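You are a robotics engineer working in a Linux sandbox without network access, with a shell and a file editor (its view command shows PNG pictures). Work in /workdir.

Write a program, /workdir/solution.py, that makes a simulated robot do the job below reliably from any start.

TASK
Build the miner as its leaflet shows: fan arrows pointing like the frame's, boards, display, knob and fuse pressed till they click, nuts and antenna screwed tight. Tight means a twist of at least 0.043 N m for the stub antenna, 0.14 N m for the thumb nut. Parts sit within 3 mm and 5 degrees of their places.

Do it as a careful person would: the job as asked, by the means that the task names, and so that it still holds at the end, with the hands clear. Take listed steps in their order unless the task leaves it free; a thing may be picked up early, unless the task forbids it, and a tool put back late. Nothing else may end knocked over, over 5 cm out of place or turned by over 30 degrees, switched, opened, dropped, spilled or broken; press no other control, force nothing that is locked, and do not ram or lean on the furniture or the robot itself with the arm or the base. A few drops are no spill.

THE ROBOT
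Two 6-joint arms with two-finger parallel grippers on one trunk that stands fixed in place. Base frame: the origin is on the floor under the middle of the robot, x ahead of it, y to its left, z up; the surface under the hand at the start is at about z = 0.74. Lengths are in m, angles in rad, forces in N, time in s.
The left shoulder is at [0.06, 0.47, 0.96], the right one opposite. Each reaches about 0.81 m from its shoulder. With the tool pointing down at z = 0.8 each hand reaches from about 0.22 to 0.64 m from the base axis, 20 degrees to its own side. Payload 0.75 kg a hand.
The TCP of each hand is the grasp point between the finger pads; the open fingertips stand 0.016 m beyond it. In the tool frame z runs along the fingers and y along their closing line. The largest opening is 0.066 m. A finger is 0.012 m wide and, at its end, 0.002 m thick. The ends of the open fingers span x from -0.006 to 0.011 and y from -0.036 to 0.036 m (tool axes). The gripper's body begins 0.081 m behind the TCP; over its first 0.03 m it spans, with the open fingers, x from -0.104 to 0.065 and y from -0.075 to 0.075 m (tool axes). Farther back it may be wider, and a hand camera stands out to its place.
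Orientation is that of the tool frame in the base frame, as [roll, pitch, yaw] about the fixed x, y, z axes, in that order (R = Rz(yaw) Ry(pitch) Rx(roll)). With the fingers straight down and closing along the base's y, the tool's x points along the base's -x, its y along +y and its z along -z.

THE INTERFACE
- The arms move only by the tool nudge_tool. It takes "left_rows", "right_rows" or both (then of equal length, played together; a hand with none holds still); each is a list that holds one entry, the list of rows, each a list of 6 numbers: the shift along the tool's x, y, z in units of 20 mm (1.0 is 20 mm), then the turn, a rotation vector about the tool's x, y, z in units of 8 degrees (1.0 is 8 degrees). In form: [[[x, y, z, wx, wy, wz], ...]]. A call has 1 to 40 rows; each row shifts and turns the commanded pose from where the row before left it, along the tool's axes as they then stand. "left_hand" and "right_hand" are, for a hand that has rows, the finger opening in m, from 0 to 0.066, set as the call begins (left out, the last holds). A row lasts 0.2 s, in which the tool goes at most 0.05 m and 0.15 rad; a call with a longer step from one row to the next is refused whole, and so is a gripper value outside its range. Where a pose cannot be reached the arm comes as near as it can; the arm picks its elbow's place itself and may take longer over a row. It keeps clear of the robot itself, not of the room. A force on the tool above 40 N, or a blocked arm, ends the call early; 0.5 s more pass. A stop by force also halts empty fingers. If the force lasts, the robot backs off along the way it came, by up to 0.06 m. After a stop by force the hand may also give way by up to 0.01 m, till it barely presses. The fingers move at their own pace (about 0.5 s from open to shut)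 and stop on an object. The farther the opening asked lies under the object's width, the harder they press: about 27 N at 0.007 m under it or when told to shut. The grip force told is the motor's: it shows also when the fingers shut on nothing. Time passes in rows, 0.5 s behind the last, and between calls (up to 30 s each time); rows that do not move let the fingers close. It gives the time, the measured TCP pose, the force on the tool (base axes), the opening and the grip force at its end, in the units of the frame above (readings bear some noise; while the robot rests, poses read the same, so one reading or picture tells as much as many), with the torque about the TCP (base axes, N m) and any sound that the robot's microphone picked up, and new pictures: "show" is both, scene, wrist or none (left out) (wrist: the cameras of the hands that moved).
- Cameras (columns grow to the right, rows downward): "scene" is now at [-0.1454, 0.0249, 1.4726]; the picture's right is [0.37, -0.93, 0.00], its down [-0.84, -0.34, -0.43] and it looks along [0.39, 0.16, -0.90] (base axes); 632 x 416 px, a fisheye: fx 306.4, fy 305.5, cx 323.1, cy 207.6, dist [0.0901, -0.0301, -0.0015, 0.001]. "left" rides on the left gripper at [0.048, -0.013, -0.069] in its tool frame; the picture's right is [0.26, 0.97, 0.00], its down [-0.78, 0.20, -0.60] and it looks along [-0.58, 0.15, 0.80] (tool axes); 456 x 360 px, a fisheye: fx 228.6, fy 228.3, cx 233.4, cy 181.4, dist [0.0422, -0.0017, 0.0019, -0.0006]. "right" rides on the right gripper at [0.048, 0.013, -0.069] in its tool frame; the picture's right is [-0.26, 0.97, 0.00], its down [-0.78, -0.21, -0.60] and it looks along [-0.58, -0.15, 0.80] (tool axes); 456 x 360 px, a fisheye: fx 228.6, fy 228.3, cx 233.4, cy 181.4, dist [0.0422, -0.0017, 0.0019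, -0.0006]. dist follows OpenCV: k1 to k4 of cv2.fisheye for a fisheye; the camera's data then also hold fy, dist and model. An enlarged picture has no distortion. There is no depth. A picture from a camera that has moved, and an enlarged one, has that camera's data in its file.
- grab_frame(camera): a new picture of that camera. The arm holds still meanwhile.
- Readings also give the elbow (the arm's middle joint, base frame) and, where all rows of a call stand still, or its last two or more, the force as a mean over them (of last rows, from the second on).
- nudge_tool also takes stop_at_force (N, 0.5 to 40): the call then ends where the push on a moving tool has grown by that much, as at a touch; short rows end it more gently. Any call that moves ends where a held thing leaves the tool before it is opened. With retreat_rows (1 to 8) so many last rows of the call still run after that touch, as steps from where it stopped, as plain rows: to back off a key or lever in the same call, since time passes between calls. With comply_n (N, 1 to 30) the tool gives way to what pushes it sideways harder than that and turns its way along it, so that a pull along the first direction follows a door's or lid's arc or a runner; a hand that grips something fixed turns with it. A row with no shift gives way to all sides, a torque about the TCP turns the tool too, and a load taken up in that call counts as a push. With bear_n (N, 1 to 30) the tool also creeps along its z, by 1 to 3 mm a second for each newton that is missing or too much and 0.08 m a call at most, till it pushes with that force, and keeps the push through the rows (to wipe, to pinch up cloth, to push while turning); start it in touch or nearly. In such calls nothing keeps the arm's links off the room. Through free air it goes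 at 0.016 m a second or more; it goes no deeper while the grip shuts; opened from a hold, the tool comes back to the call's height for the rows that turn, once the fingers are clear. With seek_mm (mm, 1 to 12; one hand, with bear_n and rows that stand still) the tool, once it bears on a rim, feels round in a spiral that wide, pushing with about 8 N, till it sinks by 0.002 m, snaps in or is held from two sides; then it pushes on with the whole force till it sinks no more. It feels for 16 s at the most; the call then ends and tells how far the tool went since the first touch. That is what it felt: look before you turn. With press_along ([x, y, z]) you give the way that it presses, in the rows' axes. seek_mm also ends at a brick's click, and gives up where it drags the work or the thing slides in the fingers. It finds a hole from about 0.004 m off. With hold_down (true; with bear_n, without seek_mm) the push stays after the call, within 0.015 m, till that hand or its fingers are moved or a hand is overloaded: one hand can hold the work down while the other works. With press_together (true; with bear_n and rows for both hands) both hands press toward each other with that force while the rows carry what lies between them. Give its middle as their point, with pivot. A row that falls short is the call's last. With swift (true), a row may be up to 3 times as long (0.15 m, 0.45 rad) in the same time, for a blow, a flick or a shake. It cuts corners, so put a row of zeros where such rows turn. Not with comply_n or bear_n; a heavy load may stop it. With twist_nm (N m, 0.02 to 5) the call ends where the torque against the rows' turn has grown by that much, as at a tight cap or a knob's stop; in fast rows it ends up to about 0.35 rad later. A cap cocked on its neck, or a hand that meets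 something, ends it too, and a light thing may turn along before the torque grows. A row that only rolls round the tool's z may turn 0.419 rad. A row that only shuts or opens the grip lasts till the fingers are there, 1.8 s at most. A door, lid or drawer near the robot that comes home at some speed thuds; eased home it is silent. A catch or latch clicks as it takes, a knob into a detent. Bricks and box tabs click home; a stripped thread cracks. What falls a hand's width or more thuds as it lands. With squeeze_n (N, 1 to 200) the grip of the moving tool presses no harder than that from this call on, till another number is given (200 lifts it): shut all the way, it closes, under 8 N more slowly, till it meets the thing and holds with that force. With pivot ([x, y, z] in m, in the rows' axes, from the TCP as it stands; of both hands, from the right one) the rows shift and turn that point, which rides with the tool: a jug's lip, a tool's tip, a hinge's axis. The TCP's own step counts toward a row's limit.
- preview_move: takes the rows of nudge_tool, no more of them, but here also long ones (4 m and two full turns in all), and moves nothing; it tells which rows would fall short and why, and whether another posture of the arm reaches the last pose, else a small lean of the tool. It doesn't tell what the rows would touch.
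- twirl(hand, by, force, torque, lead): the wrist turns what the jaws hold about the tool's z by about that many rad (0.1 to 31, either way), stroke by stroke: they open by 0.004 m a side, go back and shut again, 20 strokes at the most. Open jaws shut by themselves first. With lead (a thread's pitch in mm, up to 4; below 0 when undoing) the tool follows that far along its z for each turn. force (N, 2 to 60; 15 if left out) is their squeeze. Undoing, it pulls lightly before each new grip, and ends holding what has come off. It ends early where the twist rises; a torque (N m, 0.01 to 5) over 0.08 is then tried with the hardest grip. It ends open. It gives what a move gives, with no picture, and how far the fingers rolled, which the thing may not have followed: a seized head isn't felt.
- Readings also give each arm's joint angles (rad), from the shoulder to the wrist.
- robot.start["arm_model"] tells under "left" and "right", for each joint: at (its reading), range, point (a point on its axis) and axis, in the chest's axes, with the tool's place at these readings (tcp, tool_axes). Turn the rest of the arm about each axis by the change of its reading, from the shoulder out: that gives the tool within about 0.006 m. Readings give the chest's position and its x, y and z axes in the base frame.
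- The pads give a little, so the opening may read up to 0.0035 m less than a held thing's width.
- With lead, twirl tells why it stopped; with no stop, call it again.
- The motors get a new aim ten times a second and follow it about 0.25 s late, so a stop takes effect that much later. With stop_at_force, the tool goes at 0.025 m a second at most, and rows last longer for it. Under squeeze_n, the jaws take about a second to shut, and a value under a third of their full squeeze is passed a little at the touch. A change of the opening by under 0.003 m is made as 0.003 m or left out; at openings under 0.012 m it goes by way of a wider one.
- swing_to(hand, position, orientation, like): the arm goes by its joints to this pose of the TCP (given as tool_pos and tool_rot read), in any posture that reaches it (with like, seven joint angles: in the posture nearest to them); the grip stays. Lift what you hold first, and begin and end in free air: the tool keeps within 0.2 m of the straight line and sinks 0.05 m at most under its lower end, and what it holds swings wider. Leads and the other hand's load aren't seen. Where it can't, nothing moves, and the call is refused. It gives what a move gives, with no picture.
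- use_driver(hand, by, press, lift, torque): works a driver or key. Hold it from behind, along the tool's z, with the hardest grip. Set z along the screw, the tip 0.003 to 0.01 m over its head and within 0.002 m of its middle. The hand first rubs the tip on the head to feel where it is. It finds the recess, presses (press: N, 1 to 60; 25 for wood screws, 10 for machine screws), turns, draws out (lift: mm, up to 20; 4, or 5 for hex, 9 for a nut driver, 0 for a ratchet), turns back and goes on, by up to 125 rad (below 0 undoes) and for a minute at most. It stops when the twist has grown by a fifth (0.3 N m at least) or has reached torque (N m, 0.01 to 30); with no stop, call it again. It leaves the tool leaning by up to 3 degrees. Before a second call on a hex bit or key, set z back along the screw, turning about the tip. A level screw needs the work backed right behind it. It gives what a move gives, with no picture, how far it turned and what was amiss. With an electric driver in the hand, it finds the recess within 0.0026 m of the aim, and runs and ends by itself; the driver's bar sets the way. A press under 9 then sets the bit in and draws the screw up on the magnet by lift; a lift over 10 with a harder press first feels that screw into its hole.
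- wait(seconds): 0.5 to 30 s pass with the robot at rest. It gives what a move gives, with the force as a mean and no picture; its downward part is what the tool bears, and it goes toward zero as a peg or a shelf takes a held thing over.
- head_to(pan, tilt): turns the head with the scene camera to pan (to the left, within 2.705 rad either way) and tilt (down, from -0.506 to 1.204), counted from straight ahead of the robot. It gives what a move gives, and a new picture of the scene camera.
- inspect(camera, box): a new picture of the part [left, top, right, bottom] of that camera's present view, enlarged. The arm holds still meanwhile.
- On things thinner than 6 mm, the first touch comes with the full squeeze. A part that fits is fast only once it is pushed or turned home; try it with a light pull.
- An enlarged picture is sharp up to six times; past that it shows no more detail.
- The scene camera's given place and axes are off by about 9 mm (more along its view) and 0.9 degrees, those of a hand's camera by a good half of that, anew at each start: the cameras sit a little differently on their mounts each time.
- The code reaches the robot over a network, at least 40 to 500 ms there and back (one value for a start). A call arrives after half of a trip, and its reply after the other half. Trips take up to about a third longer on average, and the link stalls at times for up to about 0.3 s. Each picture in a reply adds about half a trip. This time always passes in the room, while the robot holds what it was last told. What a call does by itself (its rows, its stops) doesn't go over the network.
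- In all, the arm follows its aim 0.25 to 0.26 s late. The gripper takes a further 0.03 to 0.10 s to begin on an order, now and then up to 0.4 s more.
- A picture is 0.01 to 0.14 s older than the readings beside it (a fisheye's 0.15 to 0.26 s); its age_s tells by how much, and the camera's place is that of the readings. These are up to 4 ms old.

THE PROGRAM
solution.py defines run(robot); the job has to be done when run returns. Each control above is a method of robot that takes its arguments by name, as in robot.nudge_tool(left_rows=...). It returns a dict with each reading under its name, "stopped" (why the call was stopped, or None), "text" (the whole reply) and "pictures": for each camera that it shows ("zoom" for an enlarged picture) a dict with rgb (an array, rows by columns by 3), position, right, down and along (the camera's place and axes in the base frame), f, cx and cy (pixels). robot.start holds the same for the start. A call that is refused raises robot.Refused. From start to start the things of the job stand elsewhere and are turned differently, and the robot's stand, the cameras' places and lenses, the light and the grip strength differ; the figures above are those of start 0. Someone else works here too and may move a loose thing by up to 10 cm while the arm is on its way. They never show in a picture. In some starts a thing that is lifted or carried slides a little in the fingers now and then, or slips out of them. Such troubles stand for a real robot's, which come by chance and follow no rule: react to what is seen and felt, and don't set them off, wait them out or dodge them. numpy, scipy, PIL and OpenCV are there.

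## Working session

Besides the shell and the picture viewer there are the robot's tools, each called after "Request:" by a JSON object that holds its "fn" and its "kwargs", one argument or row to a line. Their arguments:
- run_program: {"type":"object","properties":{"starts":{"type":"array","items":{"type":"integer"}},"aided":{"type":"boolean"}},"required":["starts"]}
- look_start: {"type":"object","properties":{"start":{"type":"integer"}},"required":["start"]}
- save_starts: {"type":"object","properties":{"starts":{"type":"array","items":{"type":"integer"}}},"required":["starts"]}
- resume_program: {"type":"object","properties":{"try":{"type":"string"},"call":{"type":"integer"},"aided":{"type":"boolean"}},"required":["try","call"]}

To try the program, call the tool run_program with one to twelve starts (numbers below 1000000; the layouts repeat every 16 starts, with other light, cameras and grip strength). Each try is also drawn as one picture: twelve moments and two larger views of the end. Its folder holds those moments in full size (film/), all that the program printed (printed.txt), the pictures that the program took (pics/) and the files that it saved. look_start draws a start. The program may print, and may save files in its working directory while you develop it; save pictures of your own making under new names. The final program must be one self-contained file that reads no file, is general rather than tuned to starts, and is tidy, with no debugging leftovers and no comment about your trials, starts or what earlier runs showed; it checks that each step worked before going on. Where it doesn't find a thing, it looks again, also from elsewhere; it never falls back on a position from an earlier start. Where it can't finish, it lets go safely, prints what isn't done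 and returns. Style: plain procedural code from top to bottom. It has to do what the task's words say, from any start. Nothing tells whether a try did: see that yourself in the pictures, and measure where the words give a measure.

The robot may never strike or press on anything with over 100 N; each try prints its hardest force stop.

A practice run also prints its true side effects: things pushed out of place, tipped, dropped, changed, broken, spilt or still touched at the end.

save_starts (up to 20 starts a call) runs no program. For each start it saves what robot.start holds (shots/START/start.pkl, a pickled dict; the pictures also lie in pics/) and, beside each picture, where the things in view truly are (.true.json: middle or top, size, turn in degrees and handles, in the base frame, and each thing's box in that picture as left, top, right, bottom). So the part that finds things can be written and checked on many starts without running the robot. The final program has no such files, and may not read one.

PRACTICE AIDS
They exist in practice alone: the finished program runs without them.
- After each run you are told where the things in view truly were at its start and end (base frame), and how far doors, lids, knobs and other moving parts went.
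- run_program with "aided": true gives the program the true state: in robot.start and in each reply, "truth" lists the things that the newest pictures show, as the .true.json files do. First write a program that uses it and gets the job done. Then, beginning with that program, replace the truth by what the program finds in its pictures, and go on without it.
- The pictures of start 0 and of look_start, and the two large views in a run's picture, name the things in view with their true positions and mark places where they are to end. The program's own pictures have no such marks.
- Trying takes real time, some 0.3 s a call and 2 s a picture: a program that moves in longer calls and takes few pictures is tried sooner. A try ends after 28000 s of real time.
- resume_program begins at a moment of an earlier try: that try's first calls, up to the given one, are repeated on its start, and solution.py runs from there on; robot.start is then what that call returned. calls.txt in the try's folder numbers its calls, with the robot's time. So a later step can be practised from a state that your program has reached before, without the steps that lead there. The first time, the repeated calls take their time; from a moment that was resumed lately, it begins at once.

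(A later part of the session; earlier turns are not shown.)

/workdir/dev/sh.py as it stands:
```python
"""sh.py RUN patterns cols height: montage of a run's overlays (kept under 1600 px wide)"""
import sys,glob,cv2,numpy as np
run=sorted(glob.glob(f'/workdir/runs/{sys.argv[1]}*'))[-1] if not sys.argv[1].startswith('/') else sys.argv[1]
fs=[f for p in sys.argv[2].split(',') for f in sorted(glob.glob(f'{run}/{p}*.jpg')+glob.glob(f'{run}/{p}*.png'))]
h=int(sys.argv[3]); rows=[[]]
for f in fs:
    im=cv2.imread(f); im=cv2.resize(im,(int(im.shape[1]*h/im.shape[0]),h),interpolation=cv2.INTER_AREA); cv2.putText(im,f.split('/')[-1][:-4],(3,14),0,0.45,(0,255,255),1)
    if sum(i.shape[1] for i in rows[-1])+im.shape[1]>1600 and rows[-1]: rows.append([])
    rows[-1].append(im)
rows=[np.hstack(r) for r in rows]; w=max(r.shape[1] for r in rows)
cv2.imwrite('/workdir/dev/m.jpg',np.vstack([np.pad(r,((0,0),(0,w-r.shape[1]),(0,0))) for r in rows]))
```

```bash
cd /workdir && awk '{t=substr($0,2,4)+0} t>=1405 && t<=1475' runs/097_start156/log.txt | cut -c1-190 | grep -v "locate\|group\|survey" | head -50; ls runs/097_start156 | grep cp_ | tail -16 | tr '\n' ' '; echo; awk '{t=substr($0,2,4)+0} t>=225 && t<=460' runs/097_start161/log.txt | cut -c1-170 | grep "PLAN\|TROUB\|call\|seen\|gone\|FOUND\|gripped\|work"
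```

```text
[1405]     turned 20.9 0.16 11.4 [ 0.6 -1.9  0.7]
[1406]     turned 21.4 0.25 11.4 [ 0.5 -1.5  2.2]
[1413]   FITTED antenna [ 0.05 -0.05  0.36 -0.26  0.08 -2.58] 0.83
[1413] checkpoint 1125_antenna call 1125
[1425] PLAN fit_part fuse right {'grasp': np.int64(30)} cost 7.7 [ 0.38 -0.32] []
[1428]     arrive 0 -1.1 1.6
[1429]     arrive 1 -0.1 0.5
[1429]     descend 0 0.3 0.7 0
[1430]   gripped fuse 18.0 of 19.1 33.5 [ 0.02  0.46 -0.45 -0.33 -0.2  -0.1 ]
[1432]   holder stays/rises [np.float64(0.0), np.float64(0.6215008217748195)]
[1434] TROUBLE the fuse is stuck in its holder
[1434] checkpoint 1150_trouble call 1150
[1443] PLAN fit_part fuse right {'grasp': np.int64(30)} cost 11.1 [ 0.39 -0.32] []
[1446]     arrive 0 -1.2 2.1
[1447]     arrive 1 -0.2 0.7
[1447]     descend 0 0.1 1.1 0
[1448]   gripped fuse 18.0 of 19.1 33.3 [-0.43  0.83 -0.64  0.28 -0.2  -0.13]
[1450]   holder stays/rises [np.float64(0.0), np.float64(0.6221224590663793)]
[1452] TROUBLE the fuse is stuck in its holder
[1452] checkpoint 1175_trouble call 1175
[1461] PLAN fit_part fuse right {'grasp': np.int64(30)} cost 14.7 [ 0.39 -0.32] []
[1464]     arrive 0 -1.6 2.0
[1464]     arrive 1 0.4 0.6
[1465]     descend 0 0.7 0.7 0
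[1465]   gripped fuse 18.0 of 19.1 32.9 [ 0.56  0.78 -0.46  0.29 -0.03 -0.11]
[1468]   holder stays/rises [np.float64(0.5635135329641514), np.float64(0.6270616871689021)]
[1470] TROUBLE the fuse is stuck in its holder
[1470] checkpoint 1200_trouble call 1200
cp_1027_antenna.pkl cp_1043_hover.pkl cp_1065_held.pkl cp_1125_antenna.pkl cp_1150_trouble.pkl cp_1175_trouble.pkl cp_1200_trouble.pkl cp_1225_trouble.pkl cp_1248_trouble.pkl cp_1273_trouble.pkl cp_1298_trouble.pkl cp_1323_trouble.pkl cp_1346_trouble.pkl cp_1371_trouble.pkl cp_1400_trouble.pkl cp_1425_trouble.pkl 
[ 244] checkpoint 0119_frame call 119
[ 245] PLAN fit_part fan left {'grasp': np.int64(11)} cost 0.1 [0.27 0.19] []
[ 250]   gripped fan 16.4 of 20 32.8 [-0.1   0.42 -0.22 -0.31  0.01 -0.36]
[ 257] checkpoint 0130_hover call 130
[ 274] checkpoint 0149_fan call 149
[ 288] PLAN set_down fan left {'grasp': np.int64(11)} cost 6.6 [0.32 0.38] [array([ 0.25, -0.06,  0.74])]
[ 294]   gripped fan 16.3 of 20 33.2 [-0.56  0.03  0.21  0.15 -0.07 -0.04]
[ 303] checkpoint 0176_fan call 176
[ 303] PLAN fit_part fan right {'grasp': np.int64(0)} cost 0.0 [ 0.25 -0.06] []
[ 310]    seen fan [ 578.8  -117.8   740.18] 130 0 [0.39 0.33 0.53 0.73 0.23]
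[ 310]    seen control cradle [ 198.27 -297.54  740.01] 92 0 [0.57 0.68 0.58 0.62 0.98]
[ 310] TROUBLE the fan is not where it was
[ 310] checkpoint 0181_trouble call 181
[ 322]    seen fan [221.24 -68.25 740.25] 61 1 [0.32 0.44 0.29 0.58 0.5 ]
[ 322]    seen fan [221.22 -68.25 740.27] 61 1 [0.32 0.44 0.28 0.58 0.5 ]
[ 322]    seen fan [211.66 -41.65 740.1 ] 128 0 [0.31 0.31 0.43 0.43 0.36]
[ 322]    seen fan [239.43 -36.23 740.02] -119 0 [0.3  0.33 0.3  0.84 0.68]
[ 327]    seen fan [619.71 -57.97 740.08] 93 0 [0.41 0.35 0.48 1.   0.37]
[ 327]    seen fan [604.1   97.95 740.03] 142 0 [0.4  0.28 0.57 1.   0.38]
[ 334]    seen fan [ 630.66 -153.18  740.18] 76 0 [0.53 0.41 0.68 1.   0.3 ]
[ 334]    seen fan [622.12   5.91 740.1 ] -80 0 [0.51 0.42 0.61 1.   0.29]
[ 334]    seen fan [575.14 103.87 740.17] 177 0 [0.4  0.43 0.53 0.35 0.65]
[ 334]    seen fan [247.1  -21.26 740.33] -29 0 [0.35 0.32 0.39 0.95 0.64]
[ 334]    seen fan [273.1   -4.41 740.6 ] 149 0 [0.34 0.35 0.39 0.72 0.48]
[ 338]    seen fan [606.46 125.4  740.37] -105 0 [0.31 0.25 0.51 0.8  0.22]
[ 347]    seen fan [613.57  -4.7  740.07] -113 0 [0.41 0.25 0.67 1.   0.45]
[ 347]    seen fan [600.99 160.62 740.33] -2 1 [0.39 0.27 0.61 1.   0.24]
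[ 347]    seen fan [588.68 147.   740.25] -41 0 [0.34 0.22 0.51 1.   0.31]
[ 354]    seen fan [ 632.75 -198.06  740.27] 94 0 [0.43 0.29 0.65 1.   0.55]
[ 354] PLAN set_down deck right {'grasp': np.int64(11)} cost 3.0 [ 0.27 -0.25] [array([ 0.53, -0.27,  0.74])]
[ 359]   gripped deck 7.3 of 7.6 33.2 [-0.5  -0.01  0.5  -0.09 -0.06  0.1 ]
[ 367] checkpoint 0224_fan call 224
[ 379]    seen fan [221.25 -68.22 740.27] 61 1 [0.31 0.43 0.28 0.58 0.6 ]
[ 379]    seen fan [221.27 -68.22 740.25] 61 1 [0.31 0.43 0.28 0.58 0.6 ]
[ 384]    seen fan [256.7  -77.28 740.15] 61 0 [0.32 0.39 0.26 1.   0.81]
[ 388]    seen fan [259.87 -31.48 740.01] 71 0 [0.43 0.36 0.52 0.99 0.43]
[ 388]    seen fan [610.8   80.71 740.09] -74 0 [0.39 0.26 0.59 1.   0.29]
[ 388]    seen fan [ 625.17 -114.96  740.02] 30 0 [0.39 0.31 0.51 0.92 0.58]
[ 395]    seen fan [819.86 152.92 740.02] 73 0 [0.41 0.24 0.73 0.96 0.43]
[ 395]    seen fan [677.6  214.94 740.08] -86 0 [0.37 0.24 0.56 1.   0.62]
[ 395]    seen fan [582.65 101.48 740.07] 5 0 [0.34 0.22 0.59 1.   0.24]
[ 395]    seen fan [580.38 192.46 740.04] -165 0 [0.34 0.22 0.53 1.   0.4 ]
[ 403]    seen fan [621.46 -72.92 740.15] 59 0 [0.38 0.31 0.46 1.   0.26]
[ 407]    seen fan [ 616.6  -196.95  740.48] 109 0 [0.42 0.31 0.58 1.   0.43]
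[ 410] TROUBLE a fan is not to be found
[ 410] checkpoint 0252_trouble call 252
[ 422]    seen fan [221.25 -68.19 740.29] 61 1 [0.31 0.43 0.28 0.58 0.6 ]
[ 422]    seen fan [221.28 -68.18 740.25] 61 0 [0.31 0.43 0.28 0.58 0.6 ]
[ 455]   FOUND fan [251. -56. 750.] up [-1.  0.  0.] snapped True False 0.64
```

```bash
cd /workdir && awk '{t=substr($0,2,4)+0} t>=292 && t<=311' runs/097_start161/log.txt | cut -c1-170; sed -n 164,182p runs/097_start161/calls.txt | cut -c1-150; python3 dev/sh.py 097_start161 'o*_c16?,o*_c17?,o*_c18?' 330; ls runs/097_start161/o*_c1[678]?.jpg
```

```text
[ 292]     arrive 0 -0.6 1.0
[ 293]     descend 0 -0.2 0.6 0
[ 294]   gripped fan 16.3 of 20 33.2 [-0.56  0.03  0.21  0.15 -0.07 -0.04]
[ 300]     locate 0 [ 0.39  0.35  1.07  0.49 -0.26  0.14] l:0.77/501/w1.0 s:0.37/56/w0.9
[ 303] checkpoint 0176_fan call 176
[ 303] PLAN fit_part fan right {'grasp': np.int64(0)} cost 0.0 [ 0.25 -0.06] []
[ 308]     locate 0 [-0.15  0.02 -0.    0.   -0.    0.  ] r:0.19/565/w1.0
[ 308]     locate 0 [-0.02  0.   -0.    0.   -0.    0.  ] r:0.18/567/w1.0
[ 310]    seen fan [ 578.8  -117.8   740.18] 130 0 [0.39 0.33 0.53 0.73 0.23]
[ 310]    seen control cradle [ 198.27 -297.54  740.01] 92 0 [0.57 0.68 0.58 0.62 0.98]
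[ 310] TROUBLE the fan is not where it was
[ 310] checkpoint 0181_trouble call 181
164 460.5 s nudge_tool
165 461.6 s swing_to
166 462.6 s swing_to
167 463.7 s swing_to
168 465.5 s nudge_tool
169 467.9 s nudge_tool
170 475.3 s nudge_tool
171 475.6 s inspect
172 476.1 s inspect
173 479.2 s nudge_tool
174 480.4 s nudge_tool
175 482.1 s nudge_tool
176 484.5 s nudge_tool
177 493.8 s nudge_tool
178 496.0 s nudge_tool
179 503.1 s nudge_tool
180 503.4 s inspect
181 504.1 s inspect
182 506.9 s nudge_tool
runs/097_start161/o047_c163.jpg
runs/097_start161/o048_c163.jpg
runs/097_start161/o049_c172.jpg
runs/097_start161/o050_c180.jpg
runs/097_start161/o051_c180.jpg
```

View /workdir/dev/m.jpg

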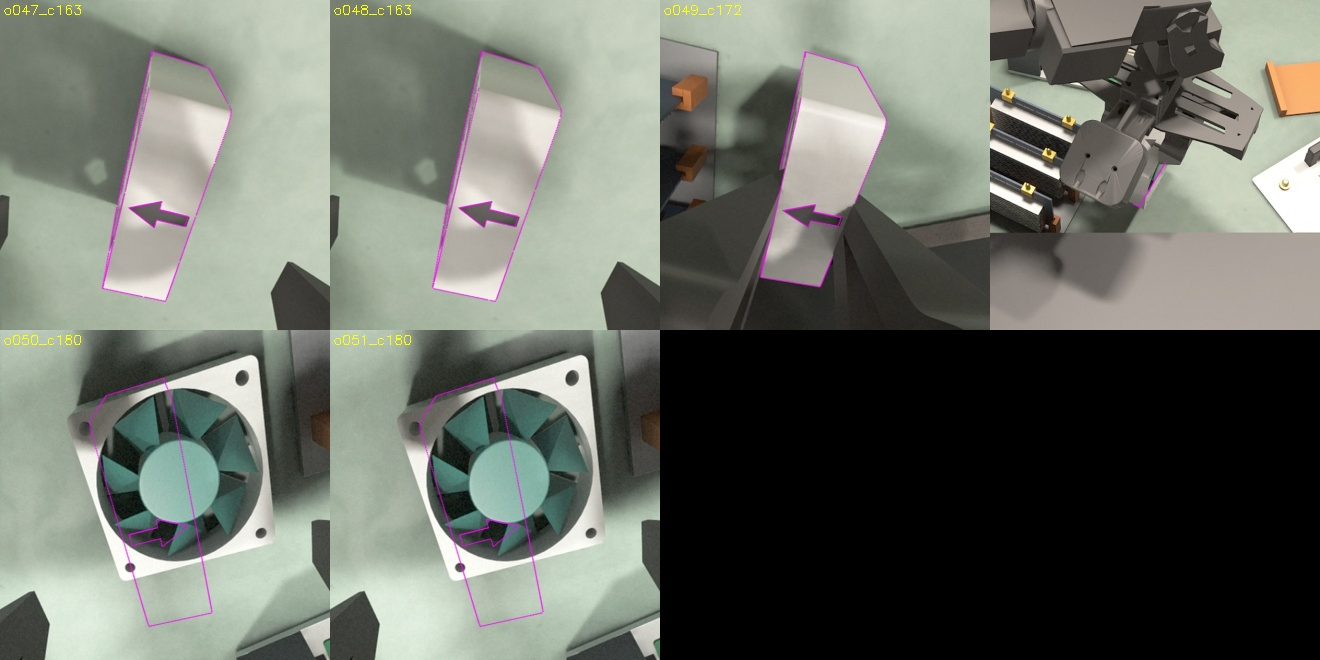

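```bash
cd /workdir && grep -n "HOLDER\|^FUSE" -A3 src/30_models.py | head -30; ls runs/097_start156/o*_c11[2-9]?.jpg; python3 dev/sh.py 097_start156 'o*_c114[0-9],o*_c116[5-9]' 390; ls dev/t_*
```

```text
119:FUSE = model([box(YELLOW, -9.55, 9.55, -2.5, 2.5, 6.4, 18.7)] + [box(SILVER, a * 2.15, a * 7.5, -0.4, 0.4, 0, 6.4) for a in BOTH])
120-
121-
122-def rack_model(length, width, height, slots):
--
134:HOLDER = model([box(ORANGE, -30, 30, -50, 50, 0, 3)] + fuse_socket(ORANGE, 0, 30, 3, 12)
135-               + display_socket(ORANGE, ORANGE, 0, -34, 3, 11.3, ((-12, 13), (12, 13))))
136-
137-
runs/097_start156/o168_c1125.jpg
runs/097_start156/o169_c1125.jpg
runs/097_start156/o171_c1137.jpg
runs/097_start156/o172_c1137.jpg
runs/097_start156/o173_c1147.jpg
runs/097_start156/o174_c1147.jpg
runs/097_start156/o176_c1162.jpg
runs/097_start156/o177_c1162.jpg
runs/097_start156/o178_c1172.jpg
runs/097_start156/o179_c1172.jpg
runs/097_start156/o181_c1187.jpg
runs/097_start156/o182_c1187.jpg
runs/097_start156/o183_c1197.jpg
runs/097_start156/o184_c1197.jpg
dev/t_cal.py
dev/t_drop.py
dev/t_fan.py
dev/t_inj.py
dev/t_ins.py
dev/t_jam.py
dev/t_jam2.py
dev/t_jam3.py
dev/t_jam4.py
dev/t_jam5.py
dev/t_jam6.py
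dev/t_l0.py
dev/t_map.py
dev/t_pan.py
dev/t_res.py
dev/t_steer.py
dev/t_tq.py
dev/t_views.py
```

View /workdir/dev/m.jpg

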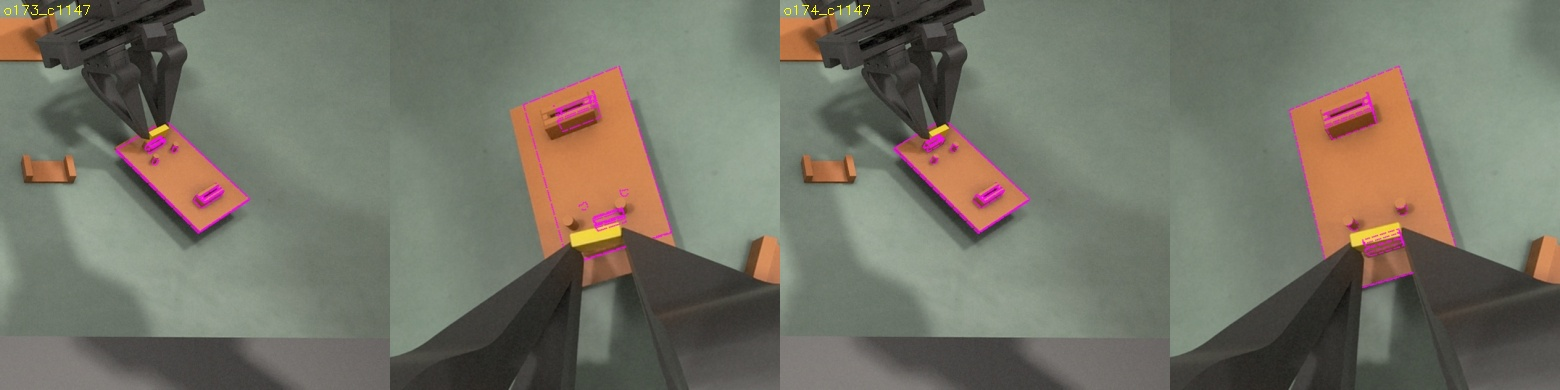

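```bash
cd /workdir && sed -n 84,136p src/30_models.py; cat dev/t_jam6.py
```

```text
FINNED_BOARD = model(BOARD.solids + [box(GREY, -44.25, 44.25, -10.93, -10.87, 10, 47.6)])
BAR = model([prism(COPPER, rounded(30, 6, 1.5), 0, 8)] + [spot(DARK, x, 0, z, 2.4) for x in (-22, 0, 22) for z in (0, 8)])
BOARD_HOLES = ((-28, 16), (6, 16), (-28, -16), (28, -16))


def fuse_socket(colour, x, y, z0, z1):
    return socket(colour, x, y, z0, z1, (11.6, 4.6), (8.1, 1.1), 0.6)


def display_socket(colour, post_colour, x, y, z0, z1, posts):
    return (socket(colour, x, y, z0, z1, (8.2, 3), (6.5, 1.25), 0.85)
            + [lathe(post_colour, x + u, y + v, [(z0, 2), (z1, 2)]) for u, v in posts])


def deck_model():
    solids = [prism(SILVER, rounded(85, 45, 3), 0, 2), box(BLACK, -33.8, 33.8, 26.2, 33.8, 20, 27.9, 0.75),
              lathe(GOLD, -64, 24, [(2, 4.9), (5, 4.9)]), lathe(GOLD, -64, 24, [(5, 2.9), (9.3, 2.9), (10.3, 1.9)])]
    for a in BOTH:
        solids += [spot(DARK, a * 70, a * 38, 2, 2.8), box(BLACK, a * 25, a * 32, 26.2, 33.8, 2, 20)]
    for x, y in BOARD_HOLES:
        solids += [lathe(GOLD, x - 6, y - 16, [(2, 3), (8, 3)]), lathe(GOLD, x - 6, y - 16, [(8, 1.4), (11.3, 1.4), (12.5, 0.4)])]
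    return model(solids + fuse_socket(BLACK, 59, -22, 2, 12))


DECK = deck_model()
NUT = model([lathe(GOLD, 0, 0, [(0, 5), (4, 5)]), lathe(GOLD, 0, 0, [(4, 9.9), (13, 9.9)], n=24), *(spot(DARK, 0, 0, z, 2.75) for z in (0, 13))])
CONTROL = model([prism(RED, rounded(32, 20, 2), 0, 1.6), box(STEEL, 14, 26, -4, 8, 1.6, 7),
                 lathe(STEEL, 20, 2, [(7, 2.9), (15.7, 2.9), (17.1, 1.85)])]
                + [spot(GREY, x, y, 1.6, 1.7) for x, y in BOARD_HOLES]
                + display_socket(BLACK, WHITE, -10, 6, 1.6, 8.6, ((-14, -13), (14, -13))))
DISPLAY = model([box(GOLD, -6.1, 6.1, 5.4, 6.6, 0, 6), box(SEA, -18, 18, -10, 10, 6, 7.2),
                 box(BLUE, -17, 17, -9, 9, 7.2, 12), box(DARK, -15, 15, -7.7, 3.1, 11.97, 12.03)])
KNOB = model([lathe(BLACK, 0, 0, [(0, 7.9), (13.3, 7.9)], n=24), lathe(SILVER, 0, 0, [(13.3, 6.5), (13.6, 6.5)], n=24)])
ANTENNA = model([lathe(BRASS, 0, 0, [(0, 6.4), (8, 6.4)], n=16),
                 lathe(BLACK, 0, 0, [(8, 6.3), (26, 6.3), (53.7, 4.3), (56, 2.9)], n=16)])
FUSE = model([box(YELLOW, -9.55, 9.55, -2.5, 2.5, 6.4, 18.7)] + [box(SILVER, a * 2.15, a * 7.5, -0.4, 0.4, 0, 6.4) for a in BOTH])


def rack_model(length, width, height, slots):
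    """A plate with two slotted posts for each (place, half length, half thickness) of `slots`."""
    solids = [box(PLATE, -length, length, -width, width, 0, 4)]
    for y, reach, half in slots:
        for a in BOTH:
            solids.append(box(ORANGE, a * reach, a * (reach + 3.1), y - half - 3, y + half + 3, 4, height))
            solids += [box(ORANGE, a * (reach - 4.2), a * reach, y + b * half, y + b * (half + 3), 4, height) for b in BOTH]
    return model(solids)


PANEL_RACK = rack_model(68, 58, 24, [(-42, 33.4, 1.6), (-14, 33.4, 1.6), (14, 60.9, 1.8), (42, 60.9, 1.8)])
BOARD_RACK = rack_model(59.4, 52, 28, [(y, 52.3, 1.2) for y in (-36, 0, 36)])
HOLDER = model([box(ORANGE, -30, 30, -50, 50, 0, 3)] + fuse_socket(ORANGE, 0, 30, 3, 12)
               + display_socket(ORANGE, ORANGE, 0, -34, 3, 11.3, ((-12, 13), (12, 13))))


def run(robot):
    job = new_job(robot); get_ready(job)
    fuse, holder = loose(job, 'fuse')[0], loose(job, 'holder')[0]
    arm = job.arms[1]; k = fuse.kind
    def look(tag):
        part = sought(HOLDER, holder.T, spread((4, 4, 15), (15, 6, 4)), 25)
        shots = [shoot(job, eye, apply(holder.T, HOLDER.outline), 25) for eye in (job.head, arm.eye)]
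        for slack in (25, 6):
            part.slack = slack; locate(job, arm, [s for s in shots if s], [part])
        g = mmdeg(gap(pose(), inv(holder.T) @ part.T))
        log('GO', tag, 'holder', g, round(part.score, 2), arm.force, arm.opening)
        return g[2] > 7
    log('GO fuse in holder', mmdeg(gap(pose(), inv(holder.T) @ fuse.T)))
    c = pick_costs(job, arm, fuse)[:2]
    lean = np.array([(inv(holder.T) @ fuse.T @ k.turns[s] @ k.grasps)[:, 1, 2] for s in (0, 1)])
    s, g = np.unravel_index(np.where(np.isfinite(c) & (k.widths == 19.1), np.abs(lean - 0.69) + 0.01 * c, np.inf).argmin(), c.shape)
    take_hold(job, Record(thing=fuse, arm=arm, grasp=g, start=starts(fuse)[s]))
    line(job, arm, raised(true_tool(arm, arm.goal), 18), pace=6)
    look((s, g, lean[s, g]))
run = guarded(run)
```

```bash
cd /workdir && for f in dev/t_jam.py dev/t_jam2.py dev/t_jam3.py dev/t_jam4.py dev/t_jam5.py; do echo "#### $f"; grep -v "part = sought\|shots = \|for slack\|part.slack\|g = mmdeg" $f | cut -c1-170 | tail -22; done | head -120; grep -h "GO " runs/07[5-9]*/log.txt runs/08*/log.txt | cut -c1-150 | tail -40
```

```text
#### dev/t_jam.py
    c, S, P, s, g = best
    log('GO plan', c, heading(S) / DEG, (inv(S) @ P @ FINGERTIPS)[:3, 3] / MM, P[:3, 2], s, g)
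    plan = Record(thing=fuse, arm=arm, grasp=g, start=starts(fuse)[s])
    take_hold(job, plan)
    rel = inv(holder.T) @ true_tool(arm, arm.goal); T = S @ rel
    lift_clear(job, arm, 50)
    forget(job, holder); forget(job, fuse)
    travel(job, arm, posture(arm, raised(T, 50)))
    line(job, arm, raised(T, -1), pace=4, calm=True)
    holder.T = S
    def look(tag):
        log('GO', tag, 'holder', mmdeg(gap(pose(), inv(holder.T) @ part.T)), round(part.score, 2), 'hand', mmdeg(gap(T, tool(arm)))[:3], arm.force, helper.force, arm.open
        return part.T
    set_fingers(job, helper, 0)
    travel(job, helper, posture(helper, P @ at(z=-90)))
    P = look('down') @ inv(S) @ P
    line(job, helper, raised(P, 8) @ at(z=-20), raised(P, 8)); glide(job, helper, posture(helper, raised(P, -2)))
    bear(job, helper, helper.q, -30 * UP)
    stage(job, 'pressed'); look('pressed')
    for up in (8, 16, 24, 32):
        line(job, arm, raised(T, up), pace=2); look(up)
run = guarded(run)
#### dev/t_jam2.py

def run(robot):
    job = restore(robot, '075_start124/cp_0078*'); job.threads = {}
    fuse, holder = loose(job, 'fuse')[0], loose(job, 'holder')[0]
    arm = job.arms[1]; k = fuse.kind
    def look(tag):
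        log('GO', tag, 'holder', g, round(part.score, 2), arm.force, arm.opening)
        return g[2] > 5
    for s, g, up in VARIANTS:
        T = raised(fuse.T @ k.turns[s] @ k.grasps[g], up)
        travel(job, arm, posture(arm, raised(T, 30)), calm=True, opening=40)
        descend(job, arm, T, 13 * UP, k.widths[g] + 18)
        set_fingers(job, arm, 0)
        line(job, arm, raised(T, 20), pace=6)
        if not look((s, g, up)): break
        line(job, arm, raised(T, -1), pace=3)
        let_go(job, arm, k.widths[g] + 18, 28)
run = guarded(run)
#### dev/t_jam3.py

def run(robot):
    job = restore(robot, '075_start124/cp_0078*'); job.threads = {}
    for a in job.arms: lose_aim(a)
    fuse, holder = loose(job, 'fuse')[0], loose(job, 'holder')[0]
    arm = job.arms[1]; k = fuse.kind
    def look(tag):
        log('GO', tag, 'holder', g, round(part.score, 2), 'fuse', mmdeg(gap(pose(), inv(part.T) @ f.T)), round(f.score, 2), arm.force, arm.opening, arm.squeeze)
        ims = [shoot(job, eye, fuse.T[:3, 3] + 0.01 * UP, 25) for eye in (job.head, arm.eye)]
        NPIC[0] += 1; cv2.imwrite(f'x{NPIC[0]:03d}_{tag}.jpg', np.hstack([cv2.resize(gam(s.rgb), (400, 400)) for s in ims if s])[..., ::-1])
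    T = tool(arm)
    look('start')
    for n in range(3):
        set_fingers(job, arm, 0); look('shut')
        set_fingers(job, arm, 39); look('open')
run = guarded(run)
#### dev/t_jam4.py
        log('GO', tag, 'holder', g, round(part.score, 2), 'fuse', mmdeg(gap(pose(), inv(part.T) @ f.T)), round(f.score, 2), arm.force, arm.opening, arm.squeeze)
        ims = [shoot(job, eye, fuse.T[:3, 3] + 0.01 * UP, 35) for eye in (job.head, arm.eye)]
        NPIC[0] += 1; cv2.imwrite(f'x{NPIC[0]:03d}_{tag}.jpg', np.hstack([cv2.resize(gam(s.rgb), (400, 400)) for s in ims if s])[..., ::-1])
        return part.T, f.T
    best = None
    for side, yaw in product((1, -1), (90, -90)):
        R = ry(-side * ROLL * DEG) @ pointing_down(yaw * DEG)
        low = np.array([-side * 30, -35.7, 1.0]); closing = ry(-side * ROLL * DEG)[:, 0] * side
        mid = low + 22 * closing
        L = pose(mid * MM, R) @ inv(FINGERTIPS); T = holder.T @ L
        c = strain(arm, T); room = hand_room(arm, raised(T, 3), 52, obstacles(job, [fuse, holder]))
        log('GO option', side, yaw, c, room / MM)
        if room > 0 and (best is None or c < best[0]): best = c, L
    L = best[1]; T = holder.T @ L
    travel(job, arm, posture(arm, raised(T, 40)), calm=True, opening=56)
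    holder.T, fuse.T = look('over'); holder.T = pose((*holder.T[:2, 3], TABLE), rz(heading(holder.T))); T = holder.T @ L
    descend(job, arm, raised(T, 1.5), 25 * UP, 54)
    look('down')
    for o in OPENINGS:
        set_fingers(job, arm, o); look(o)
    let_go(job, arm, 56, 40); look('after')
run = guarded(run)
#### dev/t_jam5.py
        line(job, arm, raised(T, 18), pace=6)
        stuck, H = look(tag)
        if stuck: line(job, arm, T, pace=3)
        return stuck
    take_hold(job, Record(thing=fuse, arm=arm, grasp=0, start=starts(fuse)[0]))
    T = true_tool(arm, arm.goal); c = (T @ FINGERTIPS)[:3, 3]
    if not tryout('plain'): return
    for force, turn in ((10, -14), (10, 14), (22, -14), (22, 14)):
        for t in (0, turn / 2, turn, turn / 2, 0):
            bear(job, arm, posture(arm, pose(c, rz(t * DEG)) @ pose(-c) @ T), -force * UP)
            log('   twist', t, arm.twist, arm.force, arm.opening, round((heading(tool(arm)) - heading(T)) / DEG, 1))
        bear(job, arm, arm.goal, 0 * UP)
        if not tryout((force, turn)): return
    line(job, arm, raised(T, -1), pace=3)
    let_go(job, arm, 25, 30)
    for s, g in ((1, 30), (0, 20), (1, 28), (0, 30)):
        survey(job); fuse, holder = loose(job, 'fuse')[0], loose(job, 'holder')[0]
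        if np.isinf(pick_costs(job, arm, fuse)[s, g]): log('GO cannot', s, g); continue
        take_hold(job, Record(thing=fuse, arm=arm, grasp=g, start=starts(fuse)[s]))
        if not tryout((s, g)): return
        let_go(job, arm, 35, 30)
run = guarded(run)
[   0] GO option -1 90 0.6462286747074736 2.2180035932924946
[   0] GO option -1 -90 0.6462286747074736 2.2178850954818197
[   3] GO over holder [ 0.02  0.12  1.16  0.04 -0.23  0.  ] 0.63 fuse [ -0.03 -35.73   5.58  -0.47   1.8   -5.7 ] 0.68 [ 0.8 -0.4 -0.8] 56.0 0.0
[   9] GO down holder [-0.3  -0.04  1.18  0.09 -0.23 -0.03] 0.6 fuse [  0.27 -36.03   5.21  -1.34   1.71  -6.44] 0.67 [-5.6 -4.4 20.2] 54.0 0.0
[  13] GO 41 holder [ -3.19   2.     8.11   0.23 -11.57   4.5 ] 0.55 fuse [ -0.13 -34.54   3.63 -10.     0.21  -6.02] 0.54 [-3.9 -2.6 15.6] 41.5999999
[  18] GO 37 holder [ -3.52   3.64   8.67   0.58 -13.47   4.34] 0.57 fuse [ -0.18 -35.18   7.45  -3.01  -0.4   -5.79] 0.55 [-2.8 -4.8 15.8] 40.1999999
[  23] GO 33 holder [ -2.15   1.71   9.3    0.26 -14.51   2.34] 0.59 fuse [ -0.54 -34.42   8.15  -3.89  -0.24  -2.86] 0.55 [-1.3 -2.6 14.4] 39.1999999
[  28] GO after holder [-1.53  1.61  1.27 -0.08 -0.29  1.97] 0.65 fuse [ -0.16 -34.98   5.61  -0.37   1.48  -3.64] 0.71 [ 0.   0.2 -2.3] 56.0 0.1
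[  10] GO start holder [ 0.14 -0.42  1.68  0.03  0.01 -0.01] 0.66 fuse [  0.11 -35.19   7.37  -0.09   3.99  -4.61] 0.71 [0.5 0.3 0.5] 39.0 0.0
[  14] GO shut holder [ 2.05 -0.38  1.87  0.05  0.24 -0.43] 0.66 fuse [ -2.31 -36.06   4.61  -3.2    5.55  -4.43] 0.73 [ 0.6 -1.1  2.6] 18.4 27.6
[  18] GO open holder [ 2.23 -0.24  1.56  0.03 -0.   -0.79] 0.68 fuse [  0.41 -34.81   6.34   0.15  -0.74  -2.93] 0.65 [-0.6  0.3 -0.1] 39.19999999999
[  21] GO shut holder [ 2.37 -0.42  1.8   0.16  0.14 -0.68] 0.67 fuse [ -2.66 -33.85   9.6    0.32   6.84  -4.44] 0.82 [ 0.9 -0.8  1.7] 18.4 28.2
[  25] GO open holder [ 2.29 -0.16  1.67 -0.05  0.1  -0.58] 0.65 fuse [  0.07 -35.86   5.53  -2.92  -0.95  -3.  ] 0.66 [-1.4 -0.1 -0.2] 39.19999999999
[  29] GO shut holder [ 2.11 -0.13  1.82 -0.07  0.06 -0.53] 0.67 fuse [ -1.33 -34.55   5.54   0.53   2.69  -3.28] 0.65 [0.8 0.5 0.6] 18.4 28.1
[  32] GO open holder [ 2.04 -0.05  1.53  0.01  0.03 -0.34] 0.67 fuse [  0.1  -34.61   6.14   0.56  -0.31  -2.95] 0.66 [-1.2  0.1  0.5] 39.19999999999
[  32] GO plan 12.020403055332846 45.0 [  0.  -12.    5.5] [ 0.41 -0.29 -0.87] 1 30
[  52] GO down holder [ 0.02 -0.32  1.72 -0.34  0.26  0.01] 0.1 hand [ 1.21 -0.7  -2.84] [ 0.5 -0.7 -0.3] [-2.1  2.7  1.2] 18.2 tip [-6.35 32.73 80.89
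[  57] GO pressed holder [-0.05 -0.2  -0.48  0.2  -0.19  0.05] 0.11 hand [ 1.21 -0.3  -2.53] [ 0.2  0.2 -0.2] [ 2.6 -5.4 30.5] 18.2 tip [ -1.03 -11.15
[  60] GO 8 holder [ 0.14 -0.09  0.26 -0.07  0.12 -0.03] 0.13 hand [ 0.84 -0.52  6.78] [ 2.8  2.  -2.8] [ 3.3 -5.  32.6] 18.2 tip [ -1.21 -11.28   2.5
[  64] GO 16 holder [ 0.08 -0.03  0.65 -0.21  0.22 -0.02] 0.15 hand [ 0.86 -0.51 14.7 ] [ 3.2  2.4 -2.3] [ 3.  -5.5 32.1] 18.2 tip [ -1.21 -11.37   2.
[  67] GO 24 holder [ 0.06  0.07  1.33 -0.36  0.32 -0.03] 0.15 hand [ 0.69 -0.31 23.02] [ 3.5  2.5 -1.3] [ 2.3 -4.3 32.5] 18.2 tip [ -1.19 -11.47   1.
[  71] GO 32 holder [ 0.1   0.13  2.97 -0.07  0.14 -0.07] 0.17 hand [ 0.02 -1.02 30.94] [ 1.3  2.3 -1.6] [ 1.6 -4.8 31.9] 18.2 tip [ -1.21 -11.52  -0.
[   7] GO (1, 30, 0, 0) holder [-7.31 -2.76  1.71  0.08  0.13  3.35] 0.62 [ 4.   1.5 -1.6] 18.0
[   8] GO (0, 9, 0, 0) holder [ 1.35 -0.62 20.18  0.05  0.33 -1.2 ] 0.57 [-0.7  0.2 -1.8] 18.2
[  13] GO (0, 9, 0, 1) holder [ 4.58 -3.46 21.18 -0.56 -0.01  1.62] 0.56 [ 1.1  1.6 -1.5] 18.2
[  17] GO (0, 9, 0, 2) holder [ 0.83 -3.36 22.11 -0.56  0.64 -0.93] 0.56 [ 1.7  1.5 -1.6] 18.0
[  22] GO (0, 9, 0, 3) holder [ 4.23 -3.17 20.84 -0.23  0.14  1.9 ] 0.58 [ 2.2  1.5 -1.6] 18.2
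[  28] GO (0, 9, 0, 4) holder [-3.41 -2.05 19.47  0.35  0.46  5.85] 0.58 [ 0.  -0.1 -2.7] 18.0
[  34] GO (0, 9, 0, 5) holder [-3.16 -4.04 20.02  0.01  0.46 13.71] 0.58 [ 2.4  1.7 -1.1] 18.4
[  40] GO (0, 9, 0, 6) holder [-7.12 -4.95 17.99  0.02  0.32 12.28] 0.56 [-0.3  0.2 -2.6] 18.2
[  45] GO (0, 9, 0, 7) holder [-4.34 -6.14 17.73  0.59  0.36 15.51] 0.57 [ 1.   0.8 -1. ] 18.4
[   8] GO plain holder [ 2.24 -0.29 17.36 -0.5   1.78 -1.74] 0.66 [-0.6 -1.  -1.8] 4.199999999999999
[  16] GO (10, -14) holder [ 2.38 -2.32 18.04 -0.91  1.88 -4.66] 0.64 [ 0.3 -0.5 -1.1] 4.199999999999999
[  24] GO (10, 14) holder [ 3.31 -1.47 17.65 -0.18  1.79 -3.53] 0.64 [-0.1 -0.3 -2.6] 4.199999999999999
[  32] GO (22, -14) holder [ 3.89 -2.12 17.36 -0.5   1.51 -3.71] 0.63 [-0.9  0.6 -2.3] 4.199999999999999
[  40] GO (22, 14) holder [ 1.36 -3.47 17.99 -0.76  1.78 -1.95] 0.65 [ 2.1  0.4 -1.7] 4.199999999999999
[  62] GO (1, 30) holder [ 0.68 -1.64 19.51  0.15  0.11  0.77] 0.61 [ 2.9  0.8 -1.8] 18.0
[  74] GO cannot 0 20
[  84] GO cannot 1 28
[  94] GO cannot 0 30
```

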